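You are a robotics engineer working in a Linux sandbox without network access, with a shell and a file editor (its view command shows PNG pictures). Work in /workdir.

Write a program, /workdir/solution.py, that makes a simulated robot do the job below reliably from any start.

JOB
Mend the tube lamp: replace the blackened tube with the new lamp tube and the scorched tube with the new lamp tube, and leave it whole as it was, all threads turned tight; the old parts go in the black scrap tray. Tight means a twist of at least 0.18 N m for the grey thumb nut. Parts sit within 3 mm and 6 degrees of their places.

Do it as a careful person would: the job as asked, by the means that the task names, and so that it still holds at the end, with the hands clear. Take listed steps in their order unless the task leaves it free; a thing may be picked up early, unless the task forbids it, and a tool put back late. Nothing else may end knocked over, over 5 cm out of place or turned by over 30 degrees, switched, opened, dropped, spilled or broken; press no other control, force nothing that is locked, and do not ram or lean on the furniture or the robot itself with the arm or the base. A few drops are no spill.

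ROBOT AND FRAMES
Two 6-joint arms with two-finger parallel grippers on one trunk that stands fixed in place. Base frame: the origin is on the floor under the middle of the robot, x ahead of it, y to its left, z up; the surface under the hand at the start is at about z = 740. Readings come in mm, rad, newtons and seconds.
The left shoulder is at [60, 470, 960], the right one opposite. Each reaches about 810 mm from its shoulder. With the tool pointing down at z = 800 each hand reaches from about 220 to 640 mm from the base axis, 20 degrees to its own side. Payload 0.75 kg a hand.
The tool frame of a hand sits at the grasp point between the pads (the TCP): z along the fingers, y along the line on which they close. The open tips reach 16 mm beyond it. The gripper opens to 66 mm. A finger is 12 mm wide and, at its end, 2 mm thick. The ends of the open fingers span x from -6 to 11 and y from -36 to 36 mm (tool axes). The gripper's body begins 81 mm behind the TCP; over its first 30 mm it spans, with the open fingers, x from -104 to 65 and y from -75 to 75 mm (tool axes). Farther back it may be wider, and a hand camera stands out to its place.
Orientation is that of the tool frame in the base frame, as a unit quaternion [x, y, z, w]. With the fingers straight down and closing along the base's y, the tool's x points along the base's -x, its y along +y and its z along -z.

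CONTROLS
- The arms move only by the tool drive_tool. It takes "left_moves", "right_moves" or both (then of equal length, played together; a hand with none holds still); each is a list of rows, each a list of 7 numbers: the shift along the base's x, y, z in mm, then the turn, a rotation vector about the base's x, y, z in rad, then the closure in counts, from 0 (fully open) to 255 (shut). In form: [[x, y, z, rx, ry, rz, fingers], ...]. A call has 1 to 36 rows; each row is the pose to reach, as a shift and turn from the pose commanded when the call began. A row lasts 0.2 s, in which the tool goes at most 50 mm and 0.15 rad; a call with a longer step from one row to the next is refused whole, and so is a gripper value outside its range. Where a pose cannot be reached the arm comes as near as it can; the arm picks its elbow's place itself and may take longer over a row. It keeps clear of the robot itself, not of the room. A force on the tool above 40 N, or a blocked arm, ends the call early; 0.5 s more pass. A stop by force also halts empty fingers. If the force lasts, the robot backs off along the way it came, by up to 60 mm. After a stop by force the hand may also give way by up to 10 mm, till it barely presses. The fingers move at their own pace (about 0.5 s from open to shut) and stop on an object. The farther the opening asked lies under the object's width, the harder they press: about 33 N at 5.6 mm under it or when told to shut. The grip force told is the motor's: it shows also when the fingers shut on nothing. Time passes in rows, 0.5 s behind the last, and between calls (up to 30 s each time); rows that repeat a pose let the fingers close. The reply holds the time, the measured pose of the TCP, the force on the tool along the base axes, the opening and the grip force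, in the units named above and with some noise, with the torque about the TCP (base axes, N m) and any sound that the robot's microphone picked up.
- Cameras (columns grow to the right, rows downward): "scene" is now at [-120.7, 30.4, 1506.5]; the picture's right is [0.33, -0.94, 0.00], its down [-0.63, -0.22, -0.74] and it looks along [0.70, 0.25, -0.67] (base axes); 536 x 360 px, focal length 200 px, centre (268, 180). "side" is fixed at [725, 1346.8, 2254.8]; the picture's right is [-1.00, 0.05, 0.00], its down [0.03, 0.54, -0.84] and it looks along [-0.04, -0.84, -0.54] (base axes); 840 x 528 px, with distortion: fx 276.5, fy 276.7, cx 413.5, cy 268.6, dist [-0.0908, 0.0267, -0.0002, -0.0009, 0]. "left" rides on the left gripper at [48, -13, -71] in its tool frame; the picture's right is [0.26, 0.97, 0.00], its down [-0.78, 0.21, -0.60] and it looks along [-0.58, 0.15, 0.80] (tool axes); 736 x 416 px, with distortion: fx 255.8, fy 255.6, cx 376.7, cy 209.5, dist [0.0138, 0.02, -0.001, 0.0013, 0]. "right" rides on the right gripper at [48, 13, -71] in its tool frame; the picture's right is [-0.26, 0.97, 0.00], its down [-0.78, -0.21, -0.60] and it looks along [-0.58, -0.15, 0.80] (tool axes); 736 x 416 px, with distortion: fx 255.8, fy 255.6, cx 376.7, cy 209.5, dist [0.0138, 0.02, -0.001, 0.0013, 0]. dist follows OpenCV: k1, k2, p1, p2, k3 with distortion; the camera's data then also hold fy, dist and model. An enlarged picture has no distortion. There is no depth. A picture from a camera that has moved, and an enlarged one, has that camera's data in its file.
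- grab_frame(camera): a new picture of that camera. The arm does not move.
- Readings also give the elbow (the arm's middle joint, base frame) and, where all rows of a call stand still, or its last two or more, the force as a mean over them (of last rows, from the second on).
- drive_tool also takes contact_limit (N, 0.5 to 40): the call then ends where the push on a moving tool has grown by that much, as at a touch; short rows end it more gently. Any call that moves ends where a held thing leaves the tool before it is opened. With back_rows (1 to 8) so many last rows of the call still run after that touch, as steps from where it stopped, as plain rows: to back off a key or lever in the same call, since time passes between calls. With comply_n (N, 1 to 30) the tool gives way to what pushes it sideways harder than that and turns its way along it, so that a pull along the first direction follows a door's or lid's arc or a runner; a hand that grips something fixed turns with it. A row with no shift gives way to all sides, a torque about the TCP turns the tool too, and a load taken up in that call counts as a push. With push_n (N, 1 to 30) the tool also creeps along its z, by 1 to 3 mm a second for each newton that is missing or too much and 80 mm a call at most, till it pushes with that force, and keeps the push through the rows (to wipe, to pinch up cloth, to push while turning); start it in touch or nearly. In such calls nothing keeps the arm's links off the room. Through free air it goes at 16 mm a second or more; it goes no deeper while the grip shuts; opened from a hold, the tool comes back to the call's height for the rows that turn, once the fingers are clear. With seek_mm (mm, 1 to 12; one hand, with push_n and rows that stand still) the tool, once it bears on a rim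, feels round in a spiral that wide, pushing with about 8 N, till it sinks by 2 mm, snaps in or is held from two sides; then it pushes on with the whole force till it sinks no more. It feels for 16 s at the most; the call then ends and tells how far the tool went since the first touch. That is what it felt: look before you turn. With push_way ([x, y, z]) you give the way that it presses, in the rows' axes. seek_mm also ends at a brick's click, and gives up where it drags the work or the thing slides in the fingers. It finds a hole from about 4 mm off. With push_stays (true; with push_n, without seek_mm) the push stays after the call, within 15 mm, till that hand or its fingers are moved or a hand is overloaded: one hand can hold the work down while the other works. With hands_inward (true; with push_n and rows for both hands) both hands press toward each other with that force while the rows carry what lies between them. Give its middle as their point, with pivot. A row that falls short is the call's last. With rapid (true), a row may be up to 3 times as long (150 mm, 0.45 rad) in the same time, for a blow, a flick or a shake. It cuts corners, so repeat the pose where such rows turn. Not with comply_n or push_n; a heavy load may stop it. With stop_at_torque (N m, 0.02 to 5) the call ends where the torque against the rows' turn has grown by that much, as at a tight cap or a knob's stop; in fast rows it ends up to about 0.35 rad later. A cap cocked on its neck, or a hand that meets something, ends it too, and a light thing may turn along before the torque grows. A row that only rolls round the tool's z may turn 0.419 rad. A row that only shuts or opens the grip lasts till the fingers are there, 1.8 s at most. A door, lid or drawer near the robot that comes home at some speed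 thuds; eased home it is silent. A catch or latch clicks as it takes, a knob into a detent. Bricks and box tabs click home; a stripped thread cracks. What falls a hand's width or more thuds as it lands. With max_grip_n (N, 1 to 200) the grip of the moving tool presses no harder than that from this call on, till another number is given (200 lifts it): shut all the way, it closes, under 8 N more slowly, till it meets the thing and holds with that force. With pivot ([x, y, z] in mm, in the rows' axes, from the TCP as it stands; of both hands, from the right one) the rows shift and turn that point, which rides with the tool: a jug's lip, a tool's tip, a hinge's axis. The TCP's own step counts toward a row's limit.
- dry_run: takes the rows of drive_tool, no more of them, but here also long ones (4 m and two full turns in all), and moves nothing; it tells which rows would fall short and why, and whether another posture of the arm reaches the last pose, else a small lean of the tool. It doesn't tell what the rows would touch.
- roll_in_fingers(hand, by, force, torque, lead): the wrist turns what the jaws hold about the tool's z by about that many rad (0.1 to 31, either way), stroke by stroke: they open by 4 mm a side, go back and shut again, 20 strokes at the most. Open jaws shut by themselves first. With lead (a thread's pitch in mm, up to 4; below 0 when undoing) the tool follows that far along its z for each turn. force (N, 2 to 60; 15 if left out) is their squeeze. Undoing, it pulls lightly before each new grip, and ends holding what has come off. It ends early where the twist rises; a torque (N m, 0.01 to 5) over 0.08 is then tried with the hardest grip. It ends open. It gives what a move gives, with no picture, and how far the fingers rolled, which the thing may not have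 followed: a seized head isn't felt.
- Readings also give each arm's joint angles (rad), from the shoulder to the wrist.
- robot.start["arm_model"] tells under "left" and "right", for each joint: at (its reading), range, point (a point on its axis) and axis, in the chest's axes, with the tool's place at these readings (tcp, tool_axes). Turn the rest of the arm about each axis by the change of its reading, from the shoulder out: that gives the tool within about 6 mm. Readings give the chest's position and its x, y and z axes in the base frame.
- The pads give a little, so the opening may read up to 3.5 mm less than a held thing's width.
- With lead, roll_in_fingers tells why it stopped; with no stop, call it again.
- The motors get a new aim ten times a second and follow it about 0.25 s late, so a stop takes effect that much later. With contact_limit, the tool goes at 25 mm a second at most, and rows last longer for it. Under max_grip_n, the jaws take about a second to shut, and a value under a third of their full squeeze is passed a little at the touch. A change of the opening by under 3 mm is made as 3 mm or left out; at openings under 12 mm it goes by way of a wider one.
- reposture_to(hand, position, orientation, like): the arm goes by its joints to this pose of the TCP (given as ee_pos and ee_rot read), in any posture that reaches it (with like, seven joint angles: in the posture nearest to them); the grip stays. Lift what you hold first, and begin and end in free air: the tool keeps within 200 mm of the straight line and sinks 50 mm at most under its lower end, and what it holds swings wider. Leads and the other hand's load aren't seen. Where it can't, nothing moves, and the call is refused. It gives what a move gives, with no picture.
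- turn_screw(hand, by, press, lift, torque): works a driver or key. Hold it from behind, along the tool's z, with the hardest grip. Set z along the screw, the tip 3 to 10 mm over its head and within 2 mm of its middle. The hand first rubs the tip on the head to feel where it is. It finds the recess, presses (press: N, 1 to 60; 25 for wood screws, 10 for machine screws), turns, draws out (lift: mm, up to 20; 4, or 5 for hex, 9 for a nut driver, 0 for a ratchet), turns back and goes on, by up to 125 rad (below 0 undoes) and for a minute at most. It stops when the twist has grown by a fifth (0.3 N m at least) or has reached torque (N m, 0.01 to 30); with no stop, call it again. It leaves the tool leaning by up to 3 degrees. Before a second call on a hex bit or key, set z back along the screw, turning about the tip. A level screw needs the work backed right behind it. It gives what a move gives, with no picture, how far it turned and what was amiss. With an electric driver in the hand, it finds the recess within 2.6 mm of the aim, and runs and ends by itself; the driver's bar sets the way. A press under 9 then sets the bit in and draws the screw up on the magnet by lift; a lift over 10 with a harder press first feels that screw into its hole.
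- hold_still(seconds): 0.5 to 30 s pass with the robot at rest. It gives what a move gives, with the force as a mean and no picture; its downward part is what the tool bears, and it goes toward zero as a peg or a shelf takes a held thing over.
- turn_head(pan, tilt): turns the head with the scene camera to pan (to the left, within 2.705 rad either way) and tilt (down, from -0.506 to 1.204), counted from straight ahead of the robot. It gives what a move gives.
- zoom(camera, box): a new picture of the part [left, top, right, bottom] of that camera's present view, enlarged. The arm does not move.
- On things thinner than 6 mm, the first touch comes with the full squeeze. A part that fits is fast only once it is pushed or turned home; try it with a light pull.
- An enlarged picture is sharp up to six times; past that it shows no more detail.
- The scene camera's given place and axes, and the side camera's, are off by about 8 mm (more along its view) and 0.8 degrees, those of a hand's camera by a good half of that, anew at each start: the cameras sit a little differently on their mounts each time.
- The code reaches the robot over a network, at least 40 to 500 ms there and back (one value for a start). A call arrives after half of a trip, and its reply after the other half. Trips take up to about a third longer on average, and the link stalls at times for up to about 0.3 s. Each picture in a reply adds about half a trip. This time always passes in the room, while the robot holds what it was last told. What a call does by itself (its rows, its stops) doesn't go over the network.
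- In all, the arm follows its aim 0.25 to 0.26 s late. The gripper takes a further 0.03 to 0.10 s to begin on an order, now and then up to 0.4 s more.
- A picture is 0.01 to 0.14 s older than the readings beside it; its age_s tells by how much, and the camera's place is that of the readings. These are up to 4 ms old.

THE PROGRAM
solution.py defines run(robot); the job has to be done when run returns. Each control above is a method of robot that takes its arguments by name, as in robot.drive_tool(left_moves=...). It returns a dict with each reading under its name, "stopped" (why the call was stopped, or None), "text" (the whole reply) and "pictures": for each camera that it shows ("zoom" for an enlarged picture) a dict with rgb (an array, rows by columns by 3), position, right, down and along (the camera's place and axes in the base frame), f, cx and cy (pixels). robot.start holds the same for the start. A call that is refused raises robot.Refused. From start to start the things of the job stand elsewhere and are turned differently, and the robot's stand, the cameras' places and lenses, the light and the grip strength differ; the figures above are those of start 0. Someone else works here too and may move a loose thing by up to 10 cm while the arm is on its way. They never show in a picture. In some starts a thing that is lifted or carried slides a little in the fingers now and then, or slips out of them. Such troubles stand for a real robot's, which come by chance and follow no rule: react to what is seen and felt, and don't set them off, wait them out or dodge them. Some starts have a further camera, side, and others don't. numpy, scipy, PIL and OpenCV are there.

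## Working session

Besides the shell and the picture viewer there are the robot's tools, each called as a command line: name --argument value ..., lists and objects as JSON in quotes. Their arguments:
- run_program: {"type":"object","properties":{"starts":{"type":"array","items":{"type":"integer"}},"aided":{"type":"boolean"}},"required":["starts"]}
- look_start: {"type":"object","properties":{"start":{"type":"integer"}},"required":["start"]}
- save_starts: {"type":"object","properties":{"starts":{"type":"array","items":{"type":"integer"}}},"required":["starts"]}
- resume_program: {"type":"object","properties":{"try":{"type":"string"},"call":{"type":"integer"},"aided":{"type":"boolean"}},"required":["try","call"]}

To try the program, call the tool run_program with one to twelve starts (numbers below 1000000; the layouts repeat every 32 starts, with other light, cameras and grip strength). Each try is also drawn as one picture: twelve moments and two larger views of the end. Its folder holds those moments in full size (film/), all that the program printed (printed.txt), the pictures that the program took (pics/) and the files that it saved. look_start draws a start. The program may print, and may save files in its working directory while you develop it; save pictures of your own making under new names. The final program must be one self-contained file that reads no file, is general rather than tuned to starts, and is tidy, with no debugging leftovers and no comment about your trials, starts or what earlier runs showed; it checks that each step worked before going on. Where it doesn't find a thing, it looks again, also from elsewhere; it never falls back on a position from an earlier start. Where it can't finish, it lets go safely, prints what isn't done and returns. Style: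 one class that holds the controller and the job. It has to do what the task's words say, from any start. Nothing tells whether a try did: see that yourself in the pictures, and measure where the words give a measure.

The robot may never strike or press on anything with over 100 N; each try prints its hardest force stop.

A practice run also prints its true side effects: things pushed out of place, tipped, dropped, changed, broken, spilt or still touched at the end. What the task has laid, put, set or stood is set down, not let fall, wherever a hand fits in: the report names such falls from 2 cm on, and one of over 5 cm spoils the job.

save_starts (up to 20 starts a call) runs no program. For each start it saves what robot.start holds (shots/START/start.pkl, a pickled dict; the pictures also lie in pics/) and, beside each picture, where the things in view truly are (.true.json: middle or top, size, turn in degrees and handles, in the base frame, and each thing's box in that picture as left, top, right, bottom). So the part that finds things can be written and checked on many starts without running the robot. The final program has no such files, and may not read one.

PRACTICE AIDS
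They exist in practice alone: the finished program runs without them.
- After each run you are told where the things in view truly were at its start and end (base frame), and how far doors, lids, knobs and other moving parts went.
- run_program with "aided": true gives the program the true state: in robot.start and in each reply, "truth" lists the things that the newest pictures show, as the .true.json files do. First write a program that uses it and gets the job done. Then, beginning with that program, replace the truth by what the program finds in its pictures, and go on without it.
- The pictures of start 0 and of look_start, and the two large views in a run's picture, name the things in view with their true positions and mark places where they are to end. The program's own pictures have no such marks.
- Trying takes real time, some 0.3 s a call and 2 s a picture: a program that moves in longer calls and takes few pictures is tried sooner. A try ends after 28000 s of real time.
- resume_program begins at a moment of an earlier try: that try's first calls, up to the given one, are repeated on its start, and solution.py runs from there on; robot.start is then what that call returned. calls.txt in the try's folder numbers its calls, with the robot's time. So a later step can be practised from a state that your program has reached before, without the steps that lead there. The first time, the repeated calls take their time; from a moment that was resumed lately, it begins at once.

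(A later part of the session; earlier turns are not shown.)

```bash
cd /workdir; wc -l src/*.py; cat src/g_job.py
```

```text
   251 src/a_geo.py
   268 src/b_vision.py
   170 src/c_models.py
   362 src/d_ctl.py
   230 src/e_find.py
   154 src/f_plan.py
   619 src/g_job.py
  2054 total

    # ---- the lamp as a whole

    def drag_lamp(self, goal):
        """Slide the closed lamp over the table by its handle, which takes most of its weight."""
        lamp = self.lamp
        arm, grip = self.choose_grip(self.hood, resting(lamp), goal)
        self.close_in(arm, lamp, grip, 40)
        self.hood.pose = lamp.pose
        self.grasp(arm, self.hood)
        target = shift(z=lamp.pose[2, 3] - goal[2, 3]) @ goal @ inverse(arm.held)
        try:
            self.move(arm, shift(z=4) @ self.tool(arm), speed=15, free=False, force=7 * Z)
            self.show(arm, "unloaded", lamp.pose @ inverse(arm.held))  #D
            extra = np.zeros(6)
            for _ in range(3):
                aim = shift(*extra[:2], 4) @ about(target[:3, 3], rotation(extra[5] * Z)) @ target
                self.move(arm, aim, speed=35, spin=0.15, free=False, force=7 * Z)
                rest = difference(target, self.tool(arm))
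                self.show(arm, f"dragged {np.degrees(rest[5]):.1f}", target)  #D
                if norm(rest[:2]) < 5 and abs(rest[5]) < 0.04:
                    break
                extra += np.clip(0.7 * rest, -np.array([10, 10, 0, 0, 0, 0.03]), [10, 10, 0, 0, 0, 0.03])
            self.move(arm, shift(z=target[2, 3] - 1 - self.tool(arm)[2, 3]) @ self.tool(arm), speed=15, free=False)
        finally:
            lamp.pose = self.tool(arm) @ arm.held
        self.let_go(arm, 26)
        self.move(arm, shift(z=60) @ self.tool(arm), speed=60)
        if not self.refine(arm, lamp, 40, (10, 10, 2.5, 0.5, 0.5, 6)):
            self.find(arm, lamp)
        self.park(arm)

    def make_plate(self, name, shape, box, grip_level, **handling):
        return make_thing(name, shape, box, self.lamp.pose, squeeze=200, mounted=True, slip=(5, 0.7, 3, 1.5, 3, 1), tilts=TILTS,
                          grips=[pinch(grip_level * Z, heading, lean) for heading in (0, 180) for lean in LEANS],
                          shuns=(self.stock, self.scrap), **handling)

    def arrange_bench(self):
        """Bring the lamp to where the arms can work on it, if it isn't there, and choose places for its plates."""
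        self.hood = self.make_plate("hood", hood_model(), HOOD_BOX, 119, width=17.5, floors=(0, -88.5), way=HOOD_WAY,
                                    bare=open_lamp(reflector=True), covered=closed_lamp())
        self.reflector = self.make_plate("reflector", reflector_model(), REFLECTOR_BOX, 88.5, width=7.2, floors=(0, 30, -37.5, -57),
                                         way=REFLECTOR_WAY, bare=open_lamp(range(4)), covered=self.hood.bare)
        self.home = self.lamp.pose
        for stay in (50, 150, 250, 1e4):
            plan = self.plan_bench(stay)
            print("plan", None if plan.lamp is None else difference(plan.lamp, resting(self.lamp)), plan.hood[:2, 3], plan.gap, plan.spare)  #D
            if plan.lamp is None:
                break
            self.attempt(self.drag_lamp, plan.lamp)
        self.hood.place = plan.hood
        self.reflector.place = self.reflector_place()

    def put_lamp_home(self):
        for _ in range(3):
            off = difference(self.home @ shift(y=33), resting(self.lamp) @ shift(y=33))
            if norm(off[:2]) < 20 and abs(off[5]) < 0.14:
                break
            self.attempt(self.drag_lamp, self.home)

    def hold_lamp(self, socket, brace):
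        """Press the lamp onto the table with the right hand, and brace it by so many N toward its rear."""
        arm, lamp = self.right, self.lamp
        self.hover(arm, lamp, inverse(lamp.pose) @ self.aimed(arm, apply(lamp.pose, [70, 50, 95]), 230), 44)
        grip = self.holder_grip(socket, brace)
        if grip is None:
            return self.park(arm)
        self.travel(arm, shift(z=45) @ lamp.pose @ grip)
        self.refine(arm, lamp, 12, (3, 3, 2, 0.4, 0.4, 1))
        self.grip(arm, 0, 200)
        self.move(arm, shift(z=8) @ lamp.pose @ grip, speed=50)
        self.settle(arm, shift(z=8) @ lamp.pose @ grip, 1.2, 2)
        self.move(arm, shift(z=-3) @ lamp.pose @ grip, speed=20, free=False)
        self.press(arm, -23 * Z)
        self.press(arm, -23 * Z + brace * lamp.pose[:3, 1])
        self.show(arm, "holding", lamp.pose @ shift(*grip[:3, 3]))  #D
        if norm(difference(self.tool(arm), lamp.pose @ grip)[:3]) > 14:
            raise InterruptedError("the right hand slid off the lamp")

    def release_lamp(self):
        """Take the left hand out of the way, and then the right one off the lamp."""
        self.park(self.left)
        self.relax(self.right)
        self.move(self.right, shift(z=30) @ self.tool(self.right), speed=60)

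    # ---- nuts

    def stud(self, arm, side):
        return facing(arm, self.lamp.pose @ shift(side * STUD_X, 0, FLANGE))

    def plan_strokes(self, nut):
        """The headings between which the wrist can turn on a nut's stud."""
        arm, headings = nut.arm, np.arange(-178, 179, 2.0)
        rolls = solve(arm, np.array([self.stud(arm, nut.side) @ turn(Z, h) @ NUT_GRIP for h in headings]))[:, 5] - arm.offsets[5]
        free = headings[abs(rolls) < JOINT_HIGH[5] - 0.04]
        return Record(arm=arm, side=nut.side, first=free[0], last=free[-1], span=(free[-1] - free[0]) / 360, grip=NUT_GRIP)

    def on_stud(self, plan, heading, height):
        return self.stud(plan.arm, plan.side) @ shift(z=height) @ turn(Z, heading) @ plan.grip

    def stroke(self, plan, start, end, height, rise=0.0):
        """Joint angles that carry the fingers round the stud."""
        count = int(abs(end - start) / 22) + 3
        shares = np.cumsum(np.minimum(np.minimum(np.arange(1, count + 1), np.arange(count, 0, -1)), 2.5))
        return [solve(plan.arm, self.on_stud(plan, start + s * (end - start), height + s * rise)) - plan.arm.offsets
                for s in shares / shares[-1]]

    def nut_comes_off(self, plan, heading, height):
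        """Pull on the nut; if it holds, the lamp's side comes up with it."""
        arm = plan.arm
        self.move(arm, self.on_stud(plan, heading, height + 8), speed=30, free=False)
        view = self.look(arm)
        fit = locate(view, self.lamp.shape, resting(self.lamp), (4, 4, 5, 1.5, 2, 1.5), 15)
        gap = (view.tool @ inverse(plan.grip))[2, 3] - apply(fit.pose, [plan.side * STUD_X, 0, FLANGE])[2] - height
        short = self.on_stud(plan, heading, height + 8)[2, 3] - view.tool[2, 3]
        self.show(arm, f"pulled: gap {gap:.1f} short {short:.1f} share {fit.share:.2f} {fit.support:.0f} {fit.spread[2]:.1f}", self.stud(arm, plan.side))  #D
        return (gap if fit.share > 0.7 and fit.spread[2] < 2.5 else 5) - 2 * max(short, 0) > 2

    def undo_nut(self, nut):
        """Turn a nut off its stud; it ends in the fingers."""
        plan = self.plan_strokes(nut)
        arm, lamp = plan.arm, self.lamp
        self.close_in(arm, lamp, inverse(lamp.pose) @ self.on_stud(plan, 0, nut.height + 1), 44)
        self.play(arm, self.stroke(plan, 0, plan.first, nut.height + 1), rapid=True)
        while nut.height < 11:
            self.refine(arm, lamp, 12, (2, 2, 1, 0.3, 0.3, 1))
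            self.settle(arm, self.on_stud(plan, plan.first, nut.height), 1.2)
            self.play(arm, 0.0, self.stroke(plan, plan.first, plan.last, nut.height, plan.span), rapid=True, max_grip_n=25)
            self.show(arm, f"undone {nut.height + plan.span:.2f}", self.stud(arm, nut.side))  #D
            if abs(self.width(arm) - nut.width) > 3.5:
                nut.pose, nut.mounted = self.stud(arm, nut.side), nut.height < 4 or self.width(arm) > 8
                raise InterruptedError("the fingers missed the nut")
            nut.height += plan.span
            if nut.height > 4 and self.nut_comes_off(plan, plan.last, nut.height):
                arm.thing, arm.held, nut.mounted = nut, inverse(NUT_GRIP), False
                self.move(arm, self.on_stud(plan, plan.last, 30), speed=40)
                return self.play(arm, self.stroke(plan, plan.last, 0, 30), rapid=True)
            self.play(arm, self.on_stud(plan, plan.last, nut.height), 44.0,
                      self.stroke(plan, plan.last, plan.first, nut.height), rapid=True)
        raise RuntimeError("a nut doesn't come off")

    def take_nut(self, nut):
        arm = nut.arm
        if not arm.thing:
            nut.pose = facing(arm, nut.pose)
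            self.pick(arm, nut, NUT_GRIP)
        arm.held = shift(*arm.held[:3, 3]) @ turn(Y, 180)

    def remove_nut(self, nut):
        if nut.mounted:
            self.undo_nut(nut)
        self.take_nut(nut)
        self.put_down(nut.arm, self.nut_place(nut.arm))
        self.set_loose(nut, True)
        self.park(nut.arm)

    def find_stud(self, plan, nudges):
        """Set the nut down here and there on the stud's end; give its height once it has sunk over it, else None."""
        arm, top = plan.arm, 12.0
        for nudge in nudges:
            self.settle(arm, shift(*nudge) @ self.on_stud(plan, plan.last, top + 3), 0.5, 3)
            self.show(arm, "over stud", self.on_stud(plan, plan.last, 0))  #D
            self.move(arm, shift(*nudge) @ self.on_stud(plan, plan.last, 4.5), speed=12, free=False)
            self.show(arm, "on stud", self.on_stud(plan, plan.last, 0))  #D
            height = difference(self.tool(arm), self.on_stud(plan, plan.last, 0))[2]
            if height < top - 2.6:
                return height
            top = max(top, height)
        return None

    def start_nut(self, nut):
        """Set a nut on its stud and turn it until it holds."""
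        plan = self.plan_strokes(nut)
        arm, lamp = plan.arm, self.lamp
        self.take_nut(nut)
        self.hover(arm, lamp, inverse(lamp.pose) @ self.on_stud(plan, 0, 45))
        for radius, count in ((1.3, 6), (2.4, 10), (1.3, 6)):
            self.move(arm, self.on_stud(plan, 0, 18), speed=50)
            self.fix_held(arm)
            self.refine(arm, lamp, 12, (3, 3, 2, 0.4, 0.4, 1))
            plan.grip = shift(*-(NUT_GRIP @ arm.held)[:3, 3]) @ NUT_GRIP
            self.play(arm, self.stroke(plan, 0, plan.last, 17), rapid=True)
            self.refine(arm, lamp, 12, (2, 2, 1, 0.3, 0.3, 1))
            heading, height = plan.last, self.find_stud(plan, [0 * X, *ring(0, radius, count)["points"]])
            if height is not None:
                self.play(arm, self.stroke(plan, plan.last, plan.first, min(height, 7) - 3.2, -plan.span), rapid=True)
                self.show(arm, "started", self.on_stud(plan, plan.first, 0))  #D
                heading = plan.first
                if not self.nut_comes_off(plan, heading, 5.5):
                    self.move(arm, self.on_stud(plan, heading, 5.5), speed=30, free=False)
                    nut.mounted, nut.height = True, 5.5
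                    self.set_loose(nut, False)
                    return self.leave_nut(arm)
            self.move(arm, self.on_stud(plan, heading, 18), speed=30)
        raise InterruptedError("the nut doesn't take the thread")

    def leave_nut(self, arm):
        self.let_go(arm, 20)
        self.move(arm, shift(z=45) @ self.tool(arm), speed=60, free=False)

    def run_nut_down(self, nut):
        """Turn a nut down its stud with a light grip, which slips before the thread can suffer."""
        plan = self.plan_strokes(nut)
        arm, lamp, heading = plan.arm, self.lamp, 0
        self.close_in(arm, lamp, inverse(lamp.pose) @ self.on_stud(plan, 0, nut.height + 1), 44)
        for _ in range(int(nut.height / plan.span) + 2):
            self.play(arm, 44.0, self.stroke(plan, heading, plan.last, nut.height + 1), rapid=True)
            self.refine(arm, lamp, 12, (2, 2, 1, 0.3, 0.3, 1))
            self.settle(arm, self.on_stud(plan, plan.last, nut.height), 1.2)
            if abs(self.grip(arm, 0, 12) - nut.width) > 3.5:
                raise InterruptedError("the fingers missed the nut")
            top, nut.height, heading = nut.height, max(nut.height - plan.span, 0), plan.first
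            try:
                self.play(arm, self.stroke(plan, plan.last, plan.first, top, nut.height - top), rapid=True)
            except InterruptedError:
                break
            self.show(arm, f"done up {top - plan.span:.2f} twist {self.twist(arm):.2f}", self.stud(arm, nut.side))  #D
            if self.twist(arm) > 0.11:
                break
        self.leave_nut(arm)

    def tighten_nut(self, nut):
        """Turn a nut on in small steps with the full grip; tell whether it has got tight."""
        plan = self.plan_strokes(nut)
        arm, lamp, heading = plan.arm, self.lamp, 10.0
        self.close_in(arm, lamp, inverse(lamp.pose) @ self.on_stud(plan, 15, 0.5), 44)
        self.move(arm, self.on_stud(plan, heading, 0.5))
        idle, twist = max(self.twist(arm), 0), 0
        if abs(self.grip(arm, 0, 200) - nut.width) > 3.5:
            raise InterruptedError("the fingers missed the nut")
        while twist < TIGHT and heading > -25:
            heading -= 1.4 if twist < 0.08 else 0.5
            self.move(arm, self.on_stud(plan, heading, 0.5), free=False)
            twist = self.twist(arm) - idle
            self.show(arm, f"tighten {heading:.1f} twist {twist:.2f} idle {idle:.2f}", self.stud(arm, nut.side))  #D
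        self.leave_nut(arm)
        return twist >= TIGHT

    def refit_nut(self, nut):
        if not nut.mounted:
            self.start_nut(nut)
        for _ in range(4):
            self.run_nut_down(nut)
            if self.tighten_nut(nut):
                return self.park(nut.arm)
        raise InterruptedError("the nut doesn't get tight")

    # ---- hood and reflector

    def remove_plate(self, plate):
        arm = self.holder_of(plate)
        place = resting(self.hood) @ shift(z=52) if plate.place is None else plate.place
        if not arm:
            arm, grip = self.choose_grip(plate, self.lamp.pose if plate.mounted else plate.pose, place)
            if plate.mounted:
                self.close_in(arm, self.lamp, grip, plate.width + 22)
                plate.pose = self.lamp.pose
                self.grasp(arm, plate)
                plate.mounted, self.lamp.shape = False, plate.bare
                self.move(arm, shift(z=24) @ self.tool(arm), shift(z=60) @ self.tool(arm), speed=25, free=False)
                self.fix_held(arm)
            else:
                self.pick(arm, plate, grip)
        self.put_down(arm, place)
        self.set_loose(plate, True)
        self.park(arm)

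    def plate_offset(self, arm, plate):
        """How far a plate is seen from its seat, with what is left of the doubt about that."""
        view, lamp = self.look(arm), shift(z=arm.rise) @ resting(self.lamp)
        part = self.askew(view, plate, locate(view, plate.shape, lamp, (4, 4, 3, 1, 1.5, 1.5), 12), lamp)
        block(view, apply(part.pose, corners(*np.array(plate.box) + [[-1, -1, 25], [1, 1, -14]])))
        frame = locate(view, open_lamp(), lamp, (2, 2, 1, 0.3, 0.3, 1), 12)
< truncated lines 282-330 >
...pe = True, plate.covered
        self.park(arm)

    # ---- tubes

    def make_tube(self, name, pose):
        return make_thing(name, tube_model(), TUBE_BOX, pose, width=BASE_WIDTH, squeeze=200, slip=(0.7, 4, 4, 4, 1, 1),
                          floors=(14, 80), swing=180, tilts=[-10 * X, 10 * X], droop=shift())

    def spent_sockets(self):
        """The sockets of the blackened and of the scorched tube, told by the colour of the glass near the base."""
        arm, lamp, colours = self.left, self.lamp, {}
        for x in (-40, 40, 0):
            self.hover(arm, lamp, pinch([x, 30, 170], 90, 15), OPEN)
            view = self.look(arm)
            for k, socket in enumerate(SOCKETS):
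                points = [[s * 7.2, y, 4] for s in SIDES for y in range(-53, -29, 3)]
                colours.setdefault(k, []).extend(sample(view, apply(lamp.pose @ socket, points)))
            if min(map(len, colours.values())) > 10:
                shades = np.array([np.percentile(colours[k], 35, axis=0) for k in range(4)])
                order = np.argsort(shades.mean(1))
                print("shades", shades.ravel())  #D
                if shades[order[1]].mean() < 0.8 * shades[order[2]].mean():
                    self.park(arm)
                    return sorted(order[:2], key=lambda k: tint(shades[k]).sum())
        raise RuntimeError("the spent tubes can't be told from the sound ones")

    def tube_offset(self, socket, point=0 * X):
        """Where a point of the tube in the left hand is from its seat, after a fresh look at both."""
        arm = self.left
        arm.thing.shape = tube_model(with_plug=False)
        self.fix_held(arm)
        arm.thing.shape = tube_model()
        self.refine(arm, self.lamp, 15, (4, 4, 2, 0.5, 0.5, 1.5))
        return apply(inverse(self.lamp.pose @ SOCKETS[socket]) @ self.tool(arm) @ arm.held, point) - point

    def at_socket(self, socket, *offset):
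        return self.lamp.pose @ SOCKETS[socket] @ shift(*offset) @ inverse(self.left.held)

    def draw_out(self, tube):
        """Take the tube in the left hand from its socket out of the lamp."""
        arm, socket = self.left, tube.socket
        self.move(arm, self.at_socket(socket, 0, -18, 0), speed=15, free=False)
        self.settle(arm, self.at_socket(socket, 0, -18, 0), 1.5)
        tube.socket = None
        self.move(arm, self.at_socket(socket, 0, -18, 30), self.at_socket(socket, 0, -18, 70), speed=40)

    def pull_tube(self, tube, socket):
        arm, lamp = self.left, self.lamp
        self.hold_lamp(socket, 4)
        self.close_in(arm, lamp, SOCKETS[socket] @ BASE_GRIP, 44)
        self.filled.discard(socket)
        lamp.shape = open_lamp(self.filled)
        tube.pose = lamp.pose @ SOCKETS[socket] @ tube.droop
        self.grasp(arm, tube)
        self.move(arm, shift(*-18 * lamp.pose[:3, 1]) @ self.tool(arm), speed=10 + 20 * self.tries, free=False, force=-4 * Z)
        offset = self.tube_offset(socket)
        self.show(arm, f"pulled {offset}", lamp.pose)  #D
        self.tubes("pulled")  #D
        if offset[1] > -4:
            raise InterruptedError(f"the {tube.name} is still in its socket")
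        tube.mounted, tube.socket, tube.level = False, socket, TABLE + 21
        self.draw_out(tube)
        self.release_lamp()

    def hand_over(self, tube):
        """The right hand takes the tube by its glass, from the side away from the left hand."""
        giver, taker = self.left, self.right
        self.travel(taker, HANDOVER @ GLASS_GRIP @ shift(z=-150))
        self.grip(taker, 56)
        self.travel(giver, HANDOVER @ inverse(giver.held))
        self.fix_held(giver)
        tube.pose = self.tool(giver) @ giver.held
        for back, reach in ((90, 70), (35, 25)):
            self.move(taker, tube.pose @ GLASS_GRIP @ shift(z=-back), speed=60)
            view = self.look(taker)
            fit = locate(view, tube.shape, tube.pose, np.array((10, 10, 10, 3, 3, 3)) * back / 90, reach)
            self.debug("offered", view, tube.shape, fit, tube.pose)  #D
            if fit.share < 0.5:
                raise InterruptedError(f"the right hand doesn't see the {tube.name}")
            tube.pose = fit.pose
        self.move(taker, tube.pose @ GLASS_GRIP, speed=30)
        self.settle(taker, tube.pose @ GLASS_GRIP, 1.2, 2)
        self.show(taker, "at glass", tube.pose @ GLASS_GRIP)  #D
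        if abs(self.grip(taker, 0, 15) - GLASS_WIDTH) > 3.5:
            self.grip(taker, 56)
            self.move(taker, self.tool(taker) @ shift(z=-100), speed=60)
            raise InterruptedError(f"the right hand missed the {tube.name}")
        taker.thing, giver.thing, tube.width = tube, None, self.width(taker)
        taker.held = between_pads(inverse(self.tool(taker)) @ tube.pose)
        self.grip(giver, 50)
        self.move(giver, self.tool(giver) @ shift(z=-70), speed=60)
        self.park(giver)

    def retrieve_tube(self, tube):
        """Pick up an old tube that has come to lie somewhere, with the hand that reaches it better."""
        tube.width = BASE_WIDTH
        self.find(min(self.arms, key=lambda arm: norm(tube.pose[:3, 3] - arm.shoulder)), tube)
        options = [(self.right, pinch([0, -12, -7], heading, lean)) for lean in (0, 25) for heading in (90, -90)]
        arm, grip = max(options + [(self.left, BASE_GRIP)],
                        key=lambda option: min(self.lifted_margin(option[0], resting(tube) @ option[1]), 0.1))
        self.park(self.arms[arm is self.left])
        self.pick(arm, tube, grip)

    def discard_tube(self, tube, socket, lane):
        if tube.mounted:
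            self.pull_tube(tube, socket)
        if not self.holder_of(tube):
            self.retrieve_tube(tube)
        if self.left.thing:
            self.hand_over(tube)
        arm, tray = self.right, self.scrap
        self.fix_held(arm)
        self.find(arm, tray)
        lies = [tray.pose @ shift(24 * lane, 0, 14) @ turn(Z, yaw) @ shift(y=63) @ turn(Y, 180 * (arm.held[2, 2] > 0))
                for yaw in (0, 180)]
        self.put_down(arm, max(lies, key=lambda lie: self.margin(arm, lie @ inverse(arm.held))), 9)
        self.set_loose(tube, True)
        self.find(arm, tray)
        ends = apply(inverse(tray.pose) @ tube.pose, [[0, -140, 0], [0, 13, 0]])
        print("   in the tray", ends.ravel())  #D
        if (abs(ends) > [46, 100, 27]).any():
            raise InterruptedError(f"the {tube.name} doesn't lie in the scrap tray")
        self.park(arm)

    def push_tube_home(self, socket):
        """Push the tube, more briskly each time, till it is heard to snap in."""
        arm = self.left
        for beyond in (0, 4, 7, 10, 12, 14, 16, 18, 20):
            ahead = self.lamp.pose[:3, 1]
            if beyond:
                self.move(arm, self.at_socket(socket, 0, -8, 0), speed=10, free=False)
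            force = min(10 + beyond / 5, 5500 / (waist_lever(arm, self.lamp.pose @ SOCKETS[socket]) + 1))
            self.shove(arm, self.at_socket(socket, 0, -1, 0), (beyond + 1) * ahead, force * ahead - 2 * Z)
            offset = self.tube_offset(socket)
            self.show(arm, f"push {beyond} {offset}", self.lamp.pose)  #D
            if "snap" in self.replies:
                return
        raise InterruptedError("the new tube doesn't latch")

    def tube_droops(self, socket):
        """A tube that hasn't latched creeps out of its socket and droops."""
        view = self.look(self.left)
        seat = locate(view, self.lamp.shape, self.lamp.pose, (4, 4, 2, 0.5, 0.5, 1.5), 15).pose @ SOCKETS[socket]
        fit = max((locate(view, tube_model(with_plug=False), seat @ pose, (1, 2, 0.7, 1.5, 0.5, 1), 8) for pose in (shift(), DROOP)),
                  key=lambda fit: fit.score)
        offset = inverse(seat) @ fit.pose
        print("   seated?", offset[:3, 3], np.degrees(rotvec(offset)), round(fit.score))  #D
        return fit.score > 10 and offset[1, 3] < -2.5 and rotvec(offset)[0] > 0.035

    def enter_socket(self, tube, socket):
        """Lead the plug into its socket, which leaves it little play in height; the aim learns from each miss."""
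        arm, aim, plug = self.left, 0 * X, 13 * Y
        self.hover(arm, self.lamp, SOCKETS[socket] @ shift(0, -18, 70) @ inverse(arm.held))
        self.move(arm, self.at_socket(socket, 0, -18, 32), speed=50)
        self.tube_offset(socket)
        self.settle(arm, self.at_socket(socket, 0, -18, 30), 1.2, 2)
        tube.socket = socket
        self.move(arm, self.at_socket(socket, 0, -18, 1), speed=25)
        self.tube_offset(socket)
        for x, z, _ in np.repeat(NUDGES * [1.5, 0.8, 0], 2, 0):
            target = np.array([x, 0, z + 0.3])
            self.move(arm, self.at_socket(socket, *target + aim - 21 * Y), speed=20, free=False)
            for y, gain in ((-14, 0.8), (-6, 0.4)):
                self.move(arm, self.at_socket(socket, *target + aim + y * Y), speed=10, free=False)
                offset = self.tube_offset(socket, plug)
                self.show(arm, f"entering {offset} aim {aim}", self.lamp.pose)  #D
                aim = np.clip(aim - gain * (offset - target) * [1, 0, 1], -4, 4)
            if offset[1] > -9:
                self.move(arm, self.at_socket(socket, 0, -1, 0), speed=10, free=False, force=5 * self.lamp.pose[:3, 1])
                if self.tube_offset(socket)[1] > -5:
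                    return
        raise InterruptedError("the new tube doesn't enter its socket")

    def fit_tube(self, tube, socket):
        arm, lamp = self.left, self.lamp
        if not tube.mounted:
            if not arm.thing:
                self.pick(arm, tube, BASE_GRIP)
                self.move(arm, within_reach(arm, shift(z=100) @ self.tool(arm)))
            self.hold_lamp(socket, -4)
            self.replies = ""
            self.enter_socket(tube, socket)
            self.push_tube_home(socket)
            tube.mounted, tube.socket, tube.droop = True, None, DROOP
            self.set_loose(tube, False)
            self.let_go(arm, 13)
            self.move(arm, shift(z=25) @ self.tool(arm), speed=50)
            self.tubes("let go")  #D
        else:
            self.hover(arm, lamp, shift(z=25) @ SOCKETS[socket] @ BASE_GRIP, 44)
        droops = self.tube_droops(socket)
        self.move(arm, shift(z=35) @ self.tool(arm), speed=50)
        self.release_lamp()
        if droops:
            self.pull_tube(tube, socket)
            raise InterruptedError("the new tube didn't stay in")
        self.filled.add(socket)
        lamp.shape = open_lamp(self.filled)

    # ---- the job

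    def holder_of(self, thing):
        return next((arm for arm in self.arms if arm.thing is thing), None)

    def set_loose(self, thing, loose):
        """Note whether a thing lies about on the table."""
        self.loose = [other for other in self.loose if other is not thing] + [thing] * loose

    def withdraw(self, arm):
        """Take a hand off the work; it keeps what it carries."""
        if arm.thing and arm.thing.socket is not None:
            self.draw_out(arm.thing)
        elif not arm.thing or arm.thing.mounted:
            self.let_go(arm, 13 if self.reading[arm.name + "_finger_force"] > 3 and self.width(arm) > 4 else 0)
        self.move(arm, within_reach(arm, shift(z=max(900 - self.tool(arm)[2, 3], 5)) @ self.tool(arm)), speed=50, free=False)
        if not arm.thing or not hasattr(arm.thing, "grips"):
            self.park(arm)

    def stand_back(self):
        """Withdraw both hands; the right one goes first if the left can't."""
        try:
            self.withdraw(self.left)
        except InterruptedError:
            self.withdraw(self.right)
            self.withdraw(self.left)
        else:
            self.withdraw(self.right)

    def attempt(self, step, *arguments):
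        """Do a step; after a mishap, stand back and try again."""
        for count in range(6):
            self.tries = count
            try:
                if count:
                    self.stand_back()
                return step(*arguments)
            except InterruptedError as mishap:
                print("Trying again:", mishap)
        raise RuntimeError("a step failed six times")

    def open_up(self):
        self.nuts = [make_thing("nut", nut_model(), NUT_BOX, self.lamp.pose, width=24.4, squeeze=25, slip=(2, 1, 2, 1, 1, 0.1),
                                floors=(0, FLANGE + 3), swing=0, side=side, height=0.0, mounted=True) for side in SIDES]
        for nut in self.nuts:
            nut.arm = self.arms[int((np.minimum(self.nut_margins(self.lamp.pose, nut.side), 0.2) + [0.01, 0]).argmax())]
            self.attempt(self.remove_nut, nut)
        self.checkpoint("nuts")  #D
        for plate in (self.hood, self.reflector):
            self.attempt(self.remove_plate, plate)

    def change_tubes(self):
        spares = [self.make_tube("new tube", self.stock.pose @ slot) for slot in SLOTS]
        self.loose += spares
        self.filled = set(range(4))
        sockets = self.attempt(self.spent_sockets)
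        for name, socket, spare, lane in zip(("blackened tube", "scorched tube"), sockets, spares, SIDES):
            old = self.make_tube(name, self.lamp.pose @ SOCKETS[socket])
            old.mounted = True
            self.attempt(self.discard_tube, old, socket, lane)
            self.attempt(self.fit_tube, spare, socket)
            self.checkpoint(name[:5])  #D
        for arm in self.arms:
            self.park(arm)

    def close_up(self):
        for plate in (self.reflector, self.hood):
            self.attempt(self.refit_plate, plate)
            self.checkpoint(plate.name)  #D
        for nut in self.nuts:
            self.attempt(self.refit_nut, nut)

    def give_up(self):
        """Lay down what the hands carry and take them clear."""
        for step in (self.stand_back, *[partial(self.lay_aside, arm) for arm in self.arms]):
            try:
                step()
            except (RuntimeError, InterruptedError) as trouble:
                print("While letting go:", trouble)

    def lay_aside(self, arm):
        if arm.thing:
            self.put_down(arm, self.bare_place(arm))
        self.park(arm)

    def mend(self):
        steps = [(self.survey, "find the lamp"), (self.map_table, "find the trays"), (self.arrange_bench, "make room"),
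                 (self.open_up, "open the lamp"), (self.change_tubes, "change the tubes"),
                 (self.close_up, "close the lamp"), (self.put_lamp_home, "put the lamp back in its place")]
        for k, (step, _) in enumerate(steps):
            try:
                step()
                self.checkpoint(step.__name__)  #D
            except (RuntimeError, InterruptedError) as trouble:
                traceback.print_exc(file=sys.stdout)  #D
                print(f"Stopped because {trouble}. Not done: {'; '.join(words for _, words in steps[k:])}.")
                return self.give_up()
        print("The lamp is mended.")
```

```bash
cd /workdir; sed -n 275,335p src/g_job.py
```

```text
        print("   sits", off[:3, 3], np.degrees(rotvec(off)), frame.spread[:3], part.spread[:3], f"{frame.share:.2f} {frame.support:.0f} {part.share:.2f}")  #D
        self.debug("sits", view, open_lamp(), frame, part.pose)  #D
        return np.r_[off[:3, 3], np.degrees(rotvec(off))], frame.spread + part.spread

    def plate_sits(self, arm, plate):
        """Take the hand up from a plate, and see on the way whether it lies level and all the way down."""
        looks = []
        for rise in (24, 30):
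            self.move(arm, shift(z=rise) @ self.tool(arm), speed=60)
            looks.append(self.plate_offset(arm, plate))
        off, doubt = np.mean(looks, 0)
        self.tubes("sits", "lamp reflector")  #D
        return (abs(off) < 2 + 2 * doubt).all() and off[2] < 0.6 + 1.5 * doubt[2]

    def seat_plate(self, arm, plate, nudge):
        """Lead a plate along its way into the seat; tell whether it went all the way down."""
        self.fix_held(arm)
        seat = levelled(self.lamp.pose, FLANGE * Z) @ shift(*nudge)
        goals = [seat @ pose @ inverse(arm.held) for pose, _ in plate.way]
        self.move(arm, goals[0], speed=25, free=False)
        self.settle(arm, goals[0], 0.7, 3)
        self.show(arm, f"lead {about(-90 * Z, inverse(seat) @ self.tool(arm) @ arm.held)[:3, 3]}", seat)  #D
        for goal, (_, push) in list(zip(goals, plate.way))[1:]:
            self.move(arm, goal, speed=12, spin=0.1, free=False, force=seat[:3, :3] @ push)
            o = about(-90 * Z, inverse(seat) @ self.tool(arm) @ arm.held); self.show(arm, f"way {o[:3, 3]} {np.degrees(rotvec(o))} short {self.tool(arm)[2, 3] - goal[2, 3]:.1f}", seat)  #D
            if self.tool(arm)[2, 3] > goal[2, 3] + 5.5:
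                self.move(arm, shift(z=5) @ goals[0], speed=25, free=False)
                return False
        return True

    def refit_plate(self, plate):
        """Put a plate back. It hides the lamp from the hand, so the lamp is looked at beforehand."""
        lamp = self.lamp
        if self.holder_of(plate):
            self.remove_plate(plate)
        arm, grip = self.choose_grip(plate, plate.pose, lamp.pose)
        self.hover(arm, lamp, shift(z=45) @ grip, plate.width + 22)
        rise = arm.rise
        self.pick(arm, plate, grip)
        self.travel(arm, lamp.pose @ shift(z=55) @ inverse(arm.held))
        if not any(self.seat_plate(arm, plate, nudge) for nudge in 1.4 * NUDGES):
            raise InterruptedError(f"the {plate.name} doesn't go down")
        self.let_go(arm)
        plate.level, arm.rise = TABLE, rise
        self.set_loose(plate, False)
        if not self.plate_sits(arm, plate):
            raise InterruptedError(f"the {plate.name} doesn't sit in its place")
        plate.mounted, lamp.shape = True, plate.covered
        self.park(arm)

    # ---- tubes

    def make_tube(self, name, pose):
        return make_thing(name, tube_model(), TUBE_BOX, pose, width=BASE_WIDTH, squeeze=200, slip=(0.7, 4, 4, 4, 1, 1),
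                          floors=(14, 80), swing=180, tilts=[-10 * X, 10 * X], droop=shift())

    def spent_sockets(self):
        """The sockets of the blackened and of the scorched tube, told by the colour of the glass near the base."""
        arm, lamp, colours = self.left, self.lamp, {}
        for x in (-40, 40, 0):
            self.hover(arm, lamp, pinch([x, 30, 170], 90, 15), OPEN)
```

```bash
cd /workdir; cat src/e_find.py
```

```text
    # ---- finding things

    def best_fit(self, views, shape, low, high, yaws, cell=4.0, floor=TABLE, doubt=(10, 10, 6, 2, 2, 4), swing=False):
        """All fits of a model that stands somewhere in a region, the best first."""
        fits = []
        for view in views:
            for guess in search(view, shape, low, high, yaws, cell, 2 if len(views) > 1 else 5, floor):
                fits.append(locate(view, shape, guess, doubt, 10, swing))
                fits[-1].view = view
        return sorted(fits, key=lambda fit: -fit.score)

    def survey(self):
        """Look over the table, find the lamp and calibrate both arms on it."""
        for arm in self.arms:
            self.jump(arm, hand([290, -560 * arm.sign, 1060], 0))
        for arm, targets in ((self.left, [(420, 720), (600, 620), (420, 500), (600, 380), (430, 300), (440, 150), (430, 0)]),
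                             (self.right, [(420, -450), (600, -300), (420, -200), (620, -60), (430, -40), (440, 120)])):
            self.views += self.overlook(arm, targets)
        shape, doubt = closed_lamp(), (20, 20, 20, 4, 4, 4)
        fits = self.best_fit(self.views[3:7] + self.views[-4:], shape, (280, -200), (620, 480), np.arange(-170, -9, 4.0),
                             doubt=doubt, swing=True)
        if fits[0].share < 0.65:
            raise RuntimeError("the lamp is not to be seen")
        self.lamp = make_thing("lamp", shape, LAMP_BOX, on_table(*fits[0].pose[:2, 3], yaw_of(fits[0].pose)))
        fixes = [(fit.view.arm, fit.view.q, inverse(fit.view.tool) @ fit.pose) for fit in fits
                 if fit.share > 0.65 and fit.score > 0.5 * fits[0].score and norm(fit.pose[:3, 3] - fits[0].pose[:3, 3]) < 120]
        for arm in self.arms:
            self.calibrate_joints(fixes)
            for pose in self.viewpoints(arm, apply(self.lamp.pose, [0, 20, FLANGE]), 7, (170, 300), 930):
                self.jump(arm, pose)
                view = self.look(arm)
                self.views.append(view)
                fit = locate(view, shape, self.lamp.pose, doubt, 45, True)
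                if fit.share > 0.65 and fit.support > 60:
                    fixes.append((arm, view.q, inverse(view.tool) @ fit.pose))
                    self.calibrate_joints(fixes)
            self.park(arm)
        print(np.degrees(self.left.offsets), np.degrees(self.right.offsets), self.lamp.pose[:2, 3], yaw_of(self.lamp.pose), len(fixes))  #D
        for view in self.views:
            view.tool = forward(view.arm, view.q + view.arm.offsets)
            view.pose = view.tool @ view.arm.camera

    def map_table(self):
        """Find the trays, the table's edges and whatever else stands on it."""
        own = [[view for view in self.views if view.arm is arm] for arm in self.arms]
        trays = []
        for name, shape, views, low, high in (("tube tray", stock_model(), own[0][:5], (280, 200), (640, 780)),
                                              ("scrap tray", scrap_model(), own[1][:5], (280, -580), (660, -20))):
            fit = self.best_fit(views, shape, low, high, np.arange(-180, 0, 5.0))[0]
            if fit.share < 0.7:
                raise RuntimeError(f"the {name} is not to be seen")
            trays.append(make_thing(name, shape, TRAY_BOX, on_table(*fit.pose[:2, 3], yaw_of(fit.pose))))
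        self.stock, self.scrap = trays
        self.scrap.cover = 0.5
        likeness = np.concatenate([wood_likeness(views, self.lamp.pose) for views in own])
        votes, looks = (likeness > 0.55).sum(0), np.isfinite(likeness).sum(0)
        wood = (votes > 0) & (votes >= 0.5 * looks) | (looks == 0) & footprint(self.lamp.pose, LAMP_BOX, 70)
        wood |= footprint(self.lamp.pose, LAMP_BOX, 12)
        rows = np.flatnonzero(wood[:, 30:80].mean(1) > 0.7)
        top = np.zeros_like(wood)
        top[rows[0]:rows[-1] + 1, np.flatnonzero(wood[rows].mean(0) > 0.5)[0]:] = True
        clutter = top & ~wood & (MAP_POINTS[..., 0] > 500)
        for tray in trays:
            clutter &= ~footprint(tray.pose, TRAY_BOX, 25)
        self.from_edge = depths(top)
        self.from_clutter = depths(cv2.morphologyEx(clutter.astype(np.uint8), cv2.MORPH_OPEN, np.ones((9, 9))) == 0)
        self.views = []

    def look_past(self, arm):
        """A view in which what the hand carries is blanked out."""
        view = self.look(arm)
        if arm.thing:
            block(view, apply(view.tool @ arm.held, corners(*np.array(arm.thing.box) + [[-2], [2]])))
        return view

    def is_apart(self, thing, pose):
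        """Whether a place is not that of another thing of the same kind."""
        return all(norm((middle_of(thing, pose) - middle_of(other, other.pose))[:2]) > 15
                   for other in self.loose if other is not thing and other.box == thing.box)

    def fix(self, arm, thing, reach=25):
        """Correct a thing's place from where the hand is now; tell whether it is seen there.

        A poor fit is also tried farther along the thing's edges, in case it was moved."""
        view, level = self.look_past(arm), resting(thing)
        guesses = [level] + [thing.pose] * bool(thing.pose[2, 2] < 0.9993)
        fit = max((locate(view, thing.shape, guess, thing.doubt, reach) for guess in guesses), key=lambda fit: fit.score)
        if fit.share < 0.9:
            fit = self.askew(view, thing, fit, level)
        if fit.share < 0.85:
            for step in np.concatenate([np.outer((-75, -50, -25, 25, 50, 75), axis) for axis in (X, Y)]):
                rival = locate(view, thing.shape, level @ shift(*step), thing.doubt, 25)
                if rival.share > max(fit.share + 0.05, 0.75) and rival.score > fit.score + 3 and self.is_apart(thing, rival.pose):
                    fit = rival
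        if not self.believe(view, thing, fit):
            return False
        arm.rise = np.clip((apply(fit.pose, thing.shape.centre) - apply(level, thing.shape.centre))[2], -5, 5)
        return True

    def refine(self, arm, thing, reach, doubt):
        """Like fix, for a thing that this hand has just seen from nearby."""
        view = self.look_past(arm)
        return self.believe(view, thing, locate(view, thing.shape, shift(z=arm.rise) @ resting(thing), doubt, reach))

    def believe(self, view, thing, fit):
        self.debug("fix " + thing.name, view, thing.shape, fit, thing.pose)  #D
        seen = fit.share > 0.55 and fit.support > 8 and fit.spread[:2].max() < 3.6
        if seen:
            thing.pose = fit.pose
        return seen

    def askew(self, view, thing, fit, near):
        """The fit, or a clearly better one of the thing lying tilted near a pose."""
        rivals = [locate(view, thing.shape, near @ about(thing.shape.centre, rotation(np.radians(tilt))), (8, 8, 8, 4, 4, 4), 25)
                  for tilt in thing.tilts]
        return max([fit] + [rival for rival in rivals if rival.score > fit.score + 4], key=lambda fit: fit.score)

    def find(self, arm, thing):
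        """Search for a thing round its last known place, from above and from other sides; wider after each mishap."""
        size, reach = norm(np.subtract(*thing.box)[:2]), 150 + 40 * self.tries
        middle = facing(arm, shift(*middle_of(thing, resting(thing))))
        yaws = yaw_of(thing.pose) + np.arange(-thing.swing, thing.swing + 1, 5.0)
        levels = [thing.level] + [TABLE + floor for floor in thing.floors if abs(TABLE + floor - thing.level) > 6]
        beside = [side * arm.sign * Y for side in (230, 170, -230, -170)]
        for offset in beside if arm.thing else reach * np.array([0 * X, 0.85 * Y, -0.85 * Y, -0.6 * X, 0.6 * X]):
            pose = self.aimed(arm, apply(middle, offset), 110 + reach + 0.4 * size)
            if pose is None or pose[2, 3] < CARRY_LEVEL - 30:
                continue
            self.travel(arm, pose)
            if not arm.thing and arm.opening < OPEN:
                self.grip(arm, OPEN)
            view = self.look_past(arm)
            for other in thing.shuns:
                block(view, apply(other.pose, corners(*other.box)))
            fits = [fit for level in levels
                    for fit in self.best_fit([view], thing.shape, thing.pose[:2, 3] - reach, thing.pose[:2, 3] + reach,
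                                             yaws, 1 + size / 120, level)]
            fits = sorted((fit for fit in fits if self.is_apart(thing, fit.pose)), key=lambda fit: -fit.score)
            fits += [self.askew(view, thing, fit, fit.pose) for fit in fits[:3] if fits[0].share < 0.9]
            fit = max((fit for fit in fits if fit.cover > thing.cover and fit.spread[:2].max() < 3.6 and self.is_apart(thing, fit.pose)),
                      key=lambda fit: fit.score, default=None)
            if fit: self.debug("find " + thing.name, view, thing.shape, fit, thing.pose)  #D
            if fit and fit.share > 0.72 and fit.support > 8:
                thing.pose, level = fit.pose, levelled(fit.pose, thing.shape.centre)[2, 3]
                if thing.floors and abs(level - thing.level) > 5:
                    thing.level = level
                return
        raise InterruptedError(f"the {thing.name} is not to be seen")

    def fix_held(self, arm):
        """Measure how the thing lies in the fingers. A larger slip is believed only where it fits clearly better."""
        view, thing = self.look(arm), arm.thing
        guess = view.tool @ between_pads(arm.held)
        fit = locate(view, thing.shape, guess, np.minimum(thing.slip, (2, 2, 1, 0.6, 0.6, 0.6)), 10)
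        slipped = max((locate(view, thing.shape, view.tool @ about(PAD, turn(Y, tilt)) @ between_pads(arm.held), thing.slip, 25)
                       for tilt in (0, -6, 6)), key=lambda fit: fit.score)
        if slipped.score > fit.score + 1: print(f"      loose {slipped.score:.1f} {slipped.share:.2f} tight {fit.score:.1f} {fit.share:.2f}")  #D
        if slipped.score > fit.score + 4:
            fit = slipped
        self.debug("held " + thing.name, view, thing.shape, fit, guess)  #D
        if fit.share > 0.5:
            arm.held = inverse(view.tool) @ fit.pose

    # ---- taking and leaving things

    def hover(self, arm, thing, relative, opening=None):
        """Bring the hand to a pose that is tied to a thing, and see the thing from there."""
        for _ in range(3):
            self.travel(arm, thing.pose @ relative)
            if opening is not None and opening != arm.opening:
                self.grip(arm, opening)
            expected = thing.pose
            if not self.fix(arm, thing):
                self.find(arm, thing)
            elif norm(difference(thing.pose @ relative, expected @ relative)[:3]) < 15:
                return
        raise InterruptedError(f"the {thing.name} is not where it seemed to be")

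    def close_in(self, arm, thing, grip, opening, back=70):
        """Put the open fingers round a grip on a thing, looking on the way down."""
        self.hover(arm, thing, grip @ shift(z=-back), opening)
        for heights, speed in (((22,), 70), ((6, 0), 40)):
            expected = thing.pose @ grip
            self.move(arm, *[shift(z=height) @ expected for height in heights], speed=speed)
            if not self.fix(arm, thing, 15) or norm(difference(thing.pose @ grip, expected)[:3]) > 9:
                raise InterruptedError(f"the {thing.name} has gone from its place")
        self.settle(arm, thing.pose @ grip, 1.0, 2)
        self.show(arm, "closed in", thing.pose @ grip)  #D
        miss = difference(thing.pose @ grip, self.tool(arm))
        if norm(miss[:2]) > 4 or not -4 < miss[2] < 5:
            raise InterruptedError(f"the fingers don't get round the {thing.name}")

    def grasp(self, arm, thing):
        if abs(self.grip(arm, 0, thing.squeeze) - thing.width) > 3.5:
            raise InterruptedError(f"the fingers missed the {thing.name}")
        arm.thing, arm.held = thing, between_pads(inverse(self.tool(arm)) @ thing.pose)
        self.show(arm, "grasped " + thing.name, thing.pose)  #D

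    def pick(self, arm, thing, grip):
        """Lift a thing that lies free."""
        self.close_in(arm, thing, grip, min(thing.width + 20, 44))
        self.grasp(arm, thing)
        self.move(arm, shift(z=45) @ self.tool(arm), speed=50)
        self.fix_held(arm)

    def let_go(self, arm, room=16):
        """Stop pushing and open the fingers by so much."""
        self.relax(arm)
        if arm.thing:
            arm.thing.pose, arm.thing = self.tool(arm) @ arm.held, None
        self.grip(arm, min(self.width(arm) + room, OPEN))

    def put_down(self, arm, place, room=16):
        """Carry the thing to a place, lower it until it rests there and leave it."""
        thing = arm.thing
        self.travel(arm, shift(z=35) @ place @ inverse(arm.held))
        self.fix_held(arm)
        goal = place @ inverse(arm.held)
        self.move(arm, shift(z=7) @ goal, speed=50)
        thing.level = place[2, 3]
        for depth in range(1, 17, 3):
            self.move(arm, shift(z=-depth) @ goal, speed=15, free=False)
            self.show(arm, f"down {depth}", goal)  #D
            if self.tool(arm)[2, 3] > goal[2, 3] - depth + 2.5:
                break
        else:
            raise InterruptedError(f"the {thing.name} finds nothing to rest on")
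        self.let_go(arm, room)
        self.move(arm, shift(z=45) @ self.tool(arm), speed=60)
```

```bash
cd /workdir; for s in 87 99; do n=$(grep -n "CHECKPOINT reflector" runs/038_start$s/out.txt | cut -d: -f1); sed -n "$((n-8)),$((n+22))p" runs/038_start$s/out.txt | cut -c1-170; echo; done; for d in runs/038_start*; do echo $d; grep -E "Trying|mended|Stopped" $d/out.txt | cut -c1-120; done
```

```text
runs/038_start120
Trying again: the scrap tray is not to be seen
Trying again: the scrap tray is not to be seen
Trying again: the fingers don't get round the new tube
Trying again: the reflector doesn't go down
Trying again: the fingers don't get round the reflector
Trying again: the reflector doesn't go down
The lamp is mended.
runs/038_start132
The lamp is mended.
runs/038_start137
The lamp is mended.
runs/038_start139
Trying again: the fingers don't get round the reflector
The lamp is mended.
runs/038_start157
The lamp is mended.
runs/038_start66
The lamp is mended.
runs/038_start70
Trying again: the fingers don't get round the reflector
The lamp is mended.
runs/038_start82
Trying again: the nut has gone from its place
The lamp is mended.
runs/038_start84
The lamp is mended.
runs/038_start87
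Trying again: the reflector doesn't sit in its place
Trying again: the lamp is not to be seen
Trying again: the lamp is not to be seen
Trying again: the lamp is not to be seen
Trying again: the lamp is not to be seen
Trying again: the lamp is not to be seen
Stopped because a step failed six times. Not done: close the lamp; put the lamp back in its place.
runs/038_start93
Trying again: the fingers don't get round the lamp
The lamp is mended.
runs/038_start99
Trying again: the reflector doesn't sit in its place
Trying again: the lamp is not to be seen
Trying again: the lamp is not to be seen
Trying again: the lamp is not to be seen
Trying again: the lamp is not to be seen
Trying again: the robot refused drive_tool (row 33 steps farther than a row can; nothing moved)
Stopped because a step failed six times. Not done: close the lamp; put the lamp back in its place.sed: invalid option -- '8'
Usage: sed [OPTION]... {script-only-if-no-other-script} [input-file]...

  -n, --quiet, --silent
                 suppress automatic printing of pattern space
      --debug
                 annotate program execution
  -e script, --expression=script
                 add the script to the commands to be executed
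  -f script-file, --file=script-file
                 add the contents of script-file to the commands to be executed
  --follow-symlinks
                 follow symlinks when processing in place
  -i[SUFFIX], --in-place[=SUFFIX]
                 edit files in place (makes backup if SUFFIX supplied)
  -l N, --line-length=N
                 specify the desired line-wrap length for the 'l' command
  --posix
                 disable all GNU extensions.
  -E, -r, --regexp-extended
                 use extended regular expressions in the script
                 (for portability use POSIX -E).
  -s, --separate
                 consider files as separate rather than as a single,
                 continuous long stream.
      --sandbox
                 operate in sandbox mode (disable e/r/w commands).
  -u, --unbuffered
                 load minimal amounts of data from the input files and flush
                 the output buffers more often
  -z, --null-data
                 separate lines by NUL characters
      --help     display this help and exit
      --version  output version information and exit

If no -e, --expression, -f, or --file option is given, then the first
non-option argument is taken as the sed script to interpret.  All
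remaining arguments are names of input files; if no input files are
specified, then the standard input is read.

GNU sed home page: <https://www.gnu.org/software/sed/>.
General help using GNU software: <https://www.gnu.org/gethelp/>.
sed: invalid option -- '8'
Usage: sed [OPTION]... {script-only-if-no-other-script} [input-file]...

  -n, --quiet, --silent
                 suppress automatic printing of pattern space
      --debug
                 annotate program execution
  -e script, --expression=script
                 add the script to the commands to be executed
  -f script-file, --file=script-file
                 add the contents of script-file to the commands to be executed
  --follow-symlinks
                 follow symlinks when processing in place
  -i[SUFFIX], --in-place[=SUFFIX]
                 edit files in place (makes backup if SUFFIX supplied)
  -l N, --line-length=N
                 specify the desired line-wrap length for the 'l' command
  --posix
                 disable all GNU extensions.
  -E, -r, --regexp-extended
                 use extended regular expressions in the script
                 (for portability use POSIX -E).
  -s, --separate
                 consider files as separate rather than as a single,
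                 continuous long stream.
      --sandbox
                 operate in sandbox mode (disable e/r/w commands).
  -u, --unbuffered
                 load minimal amounts of data from the input files and flush
                 the output buffers more often
  -z, --null-data
                 separate lines by NUL characters
      --help     display this help and exit
      --version  output version information and exit

If no -e, --expression, -f, or --file option is given, then the first
non-option argument is taken as the sed script to interpret.  All
remaining arguments are names of input files; if no input files are
specified, then the standard input is read.

GNU sed home page: <https://www.gnu.org/software/sed/>.
General help using GNU software: <https://www.gnu.org/gethelp/>.
```

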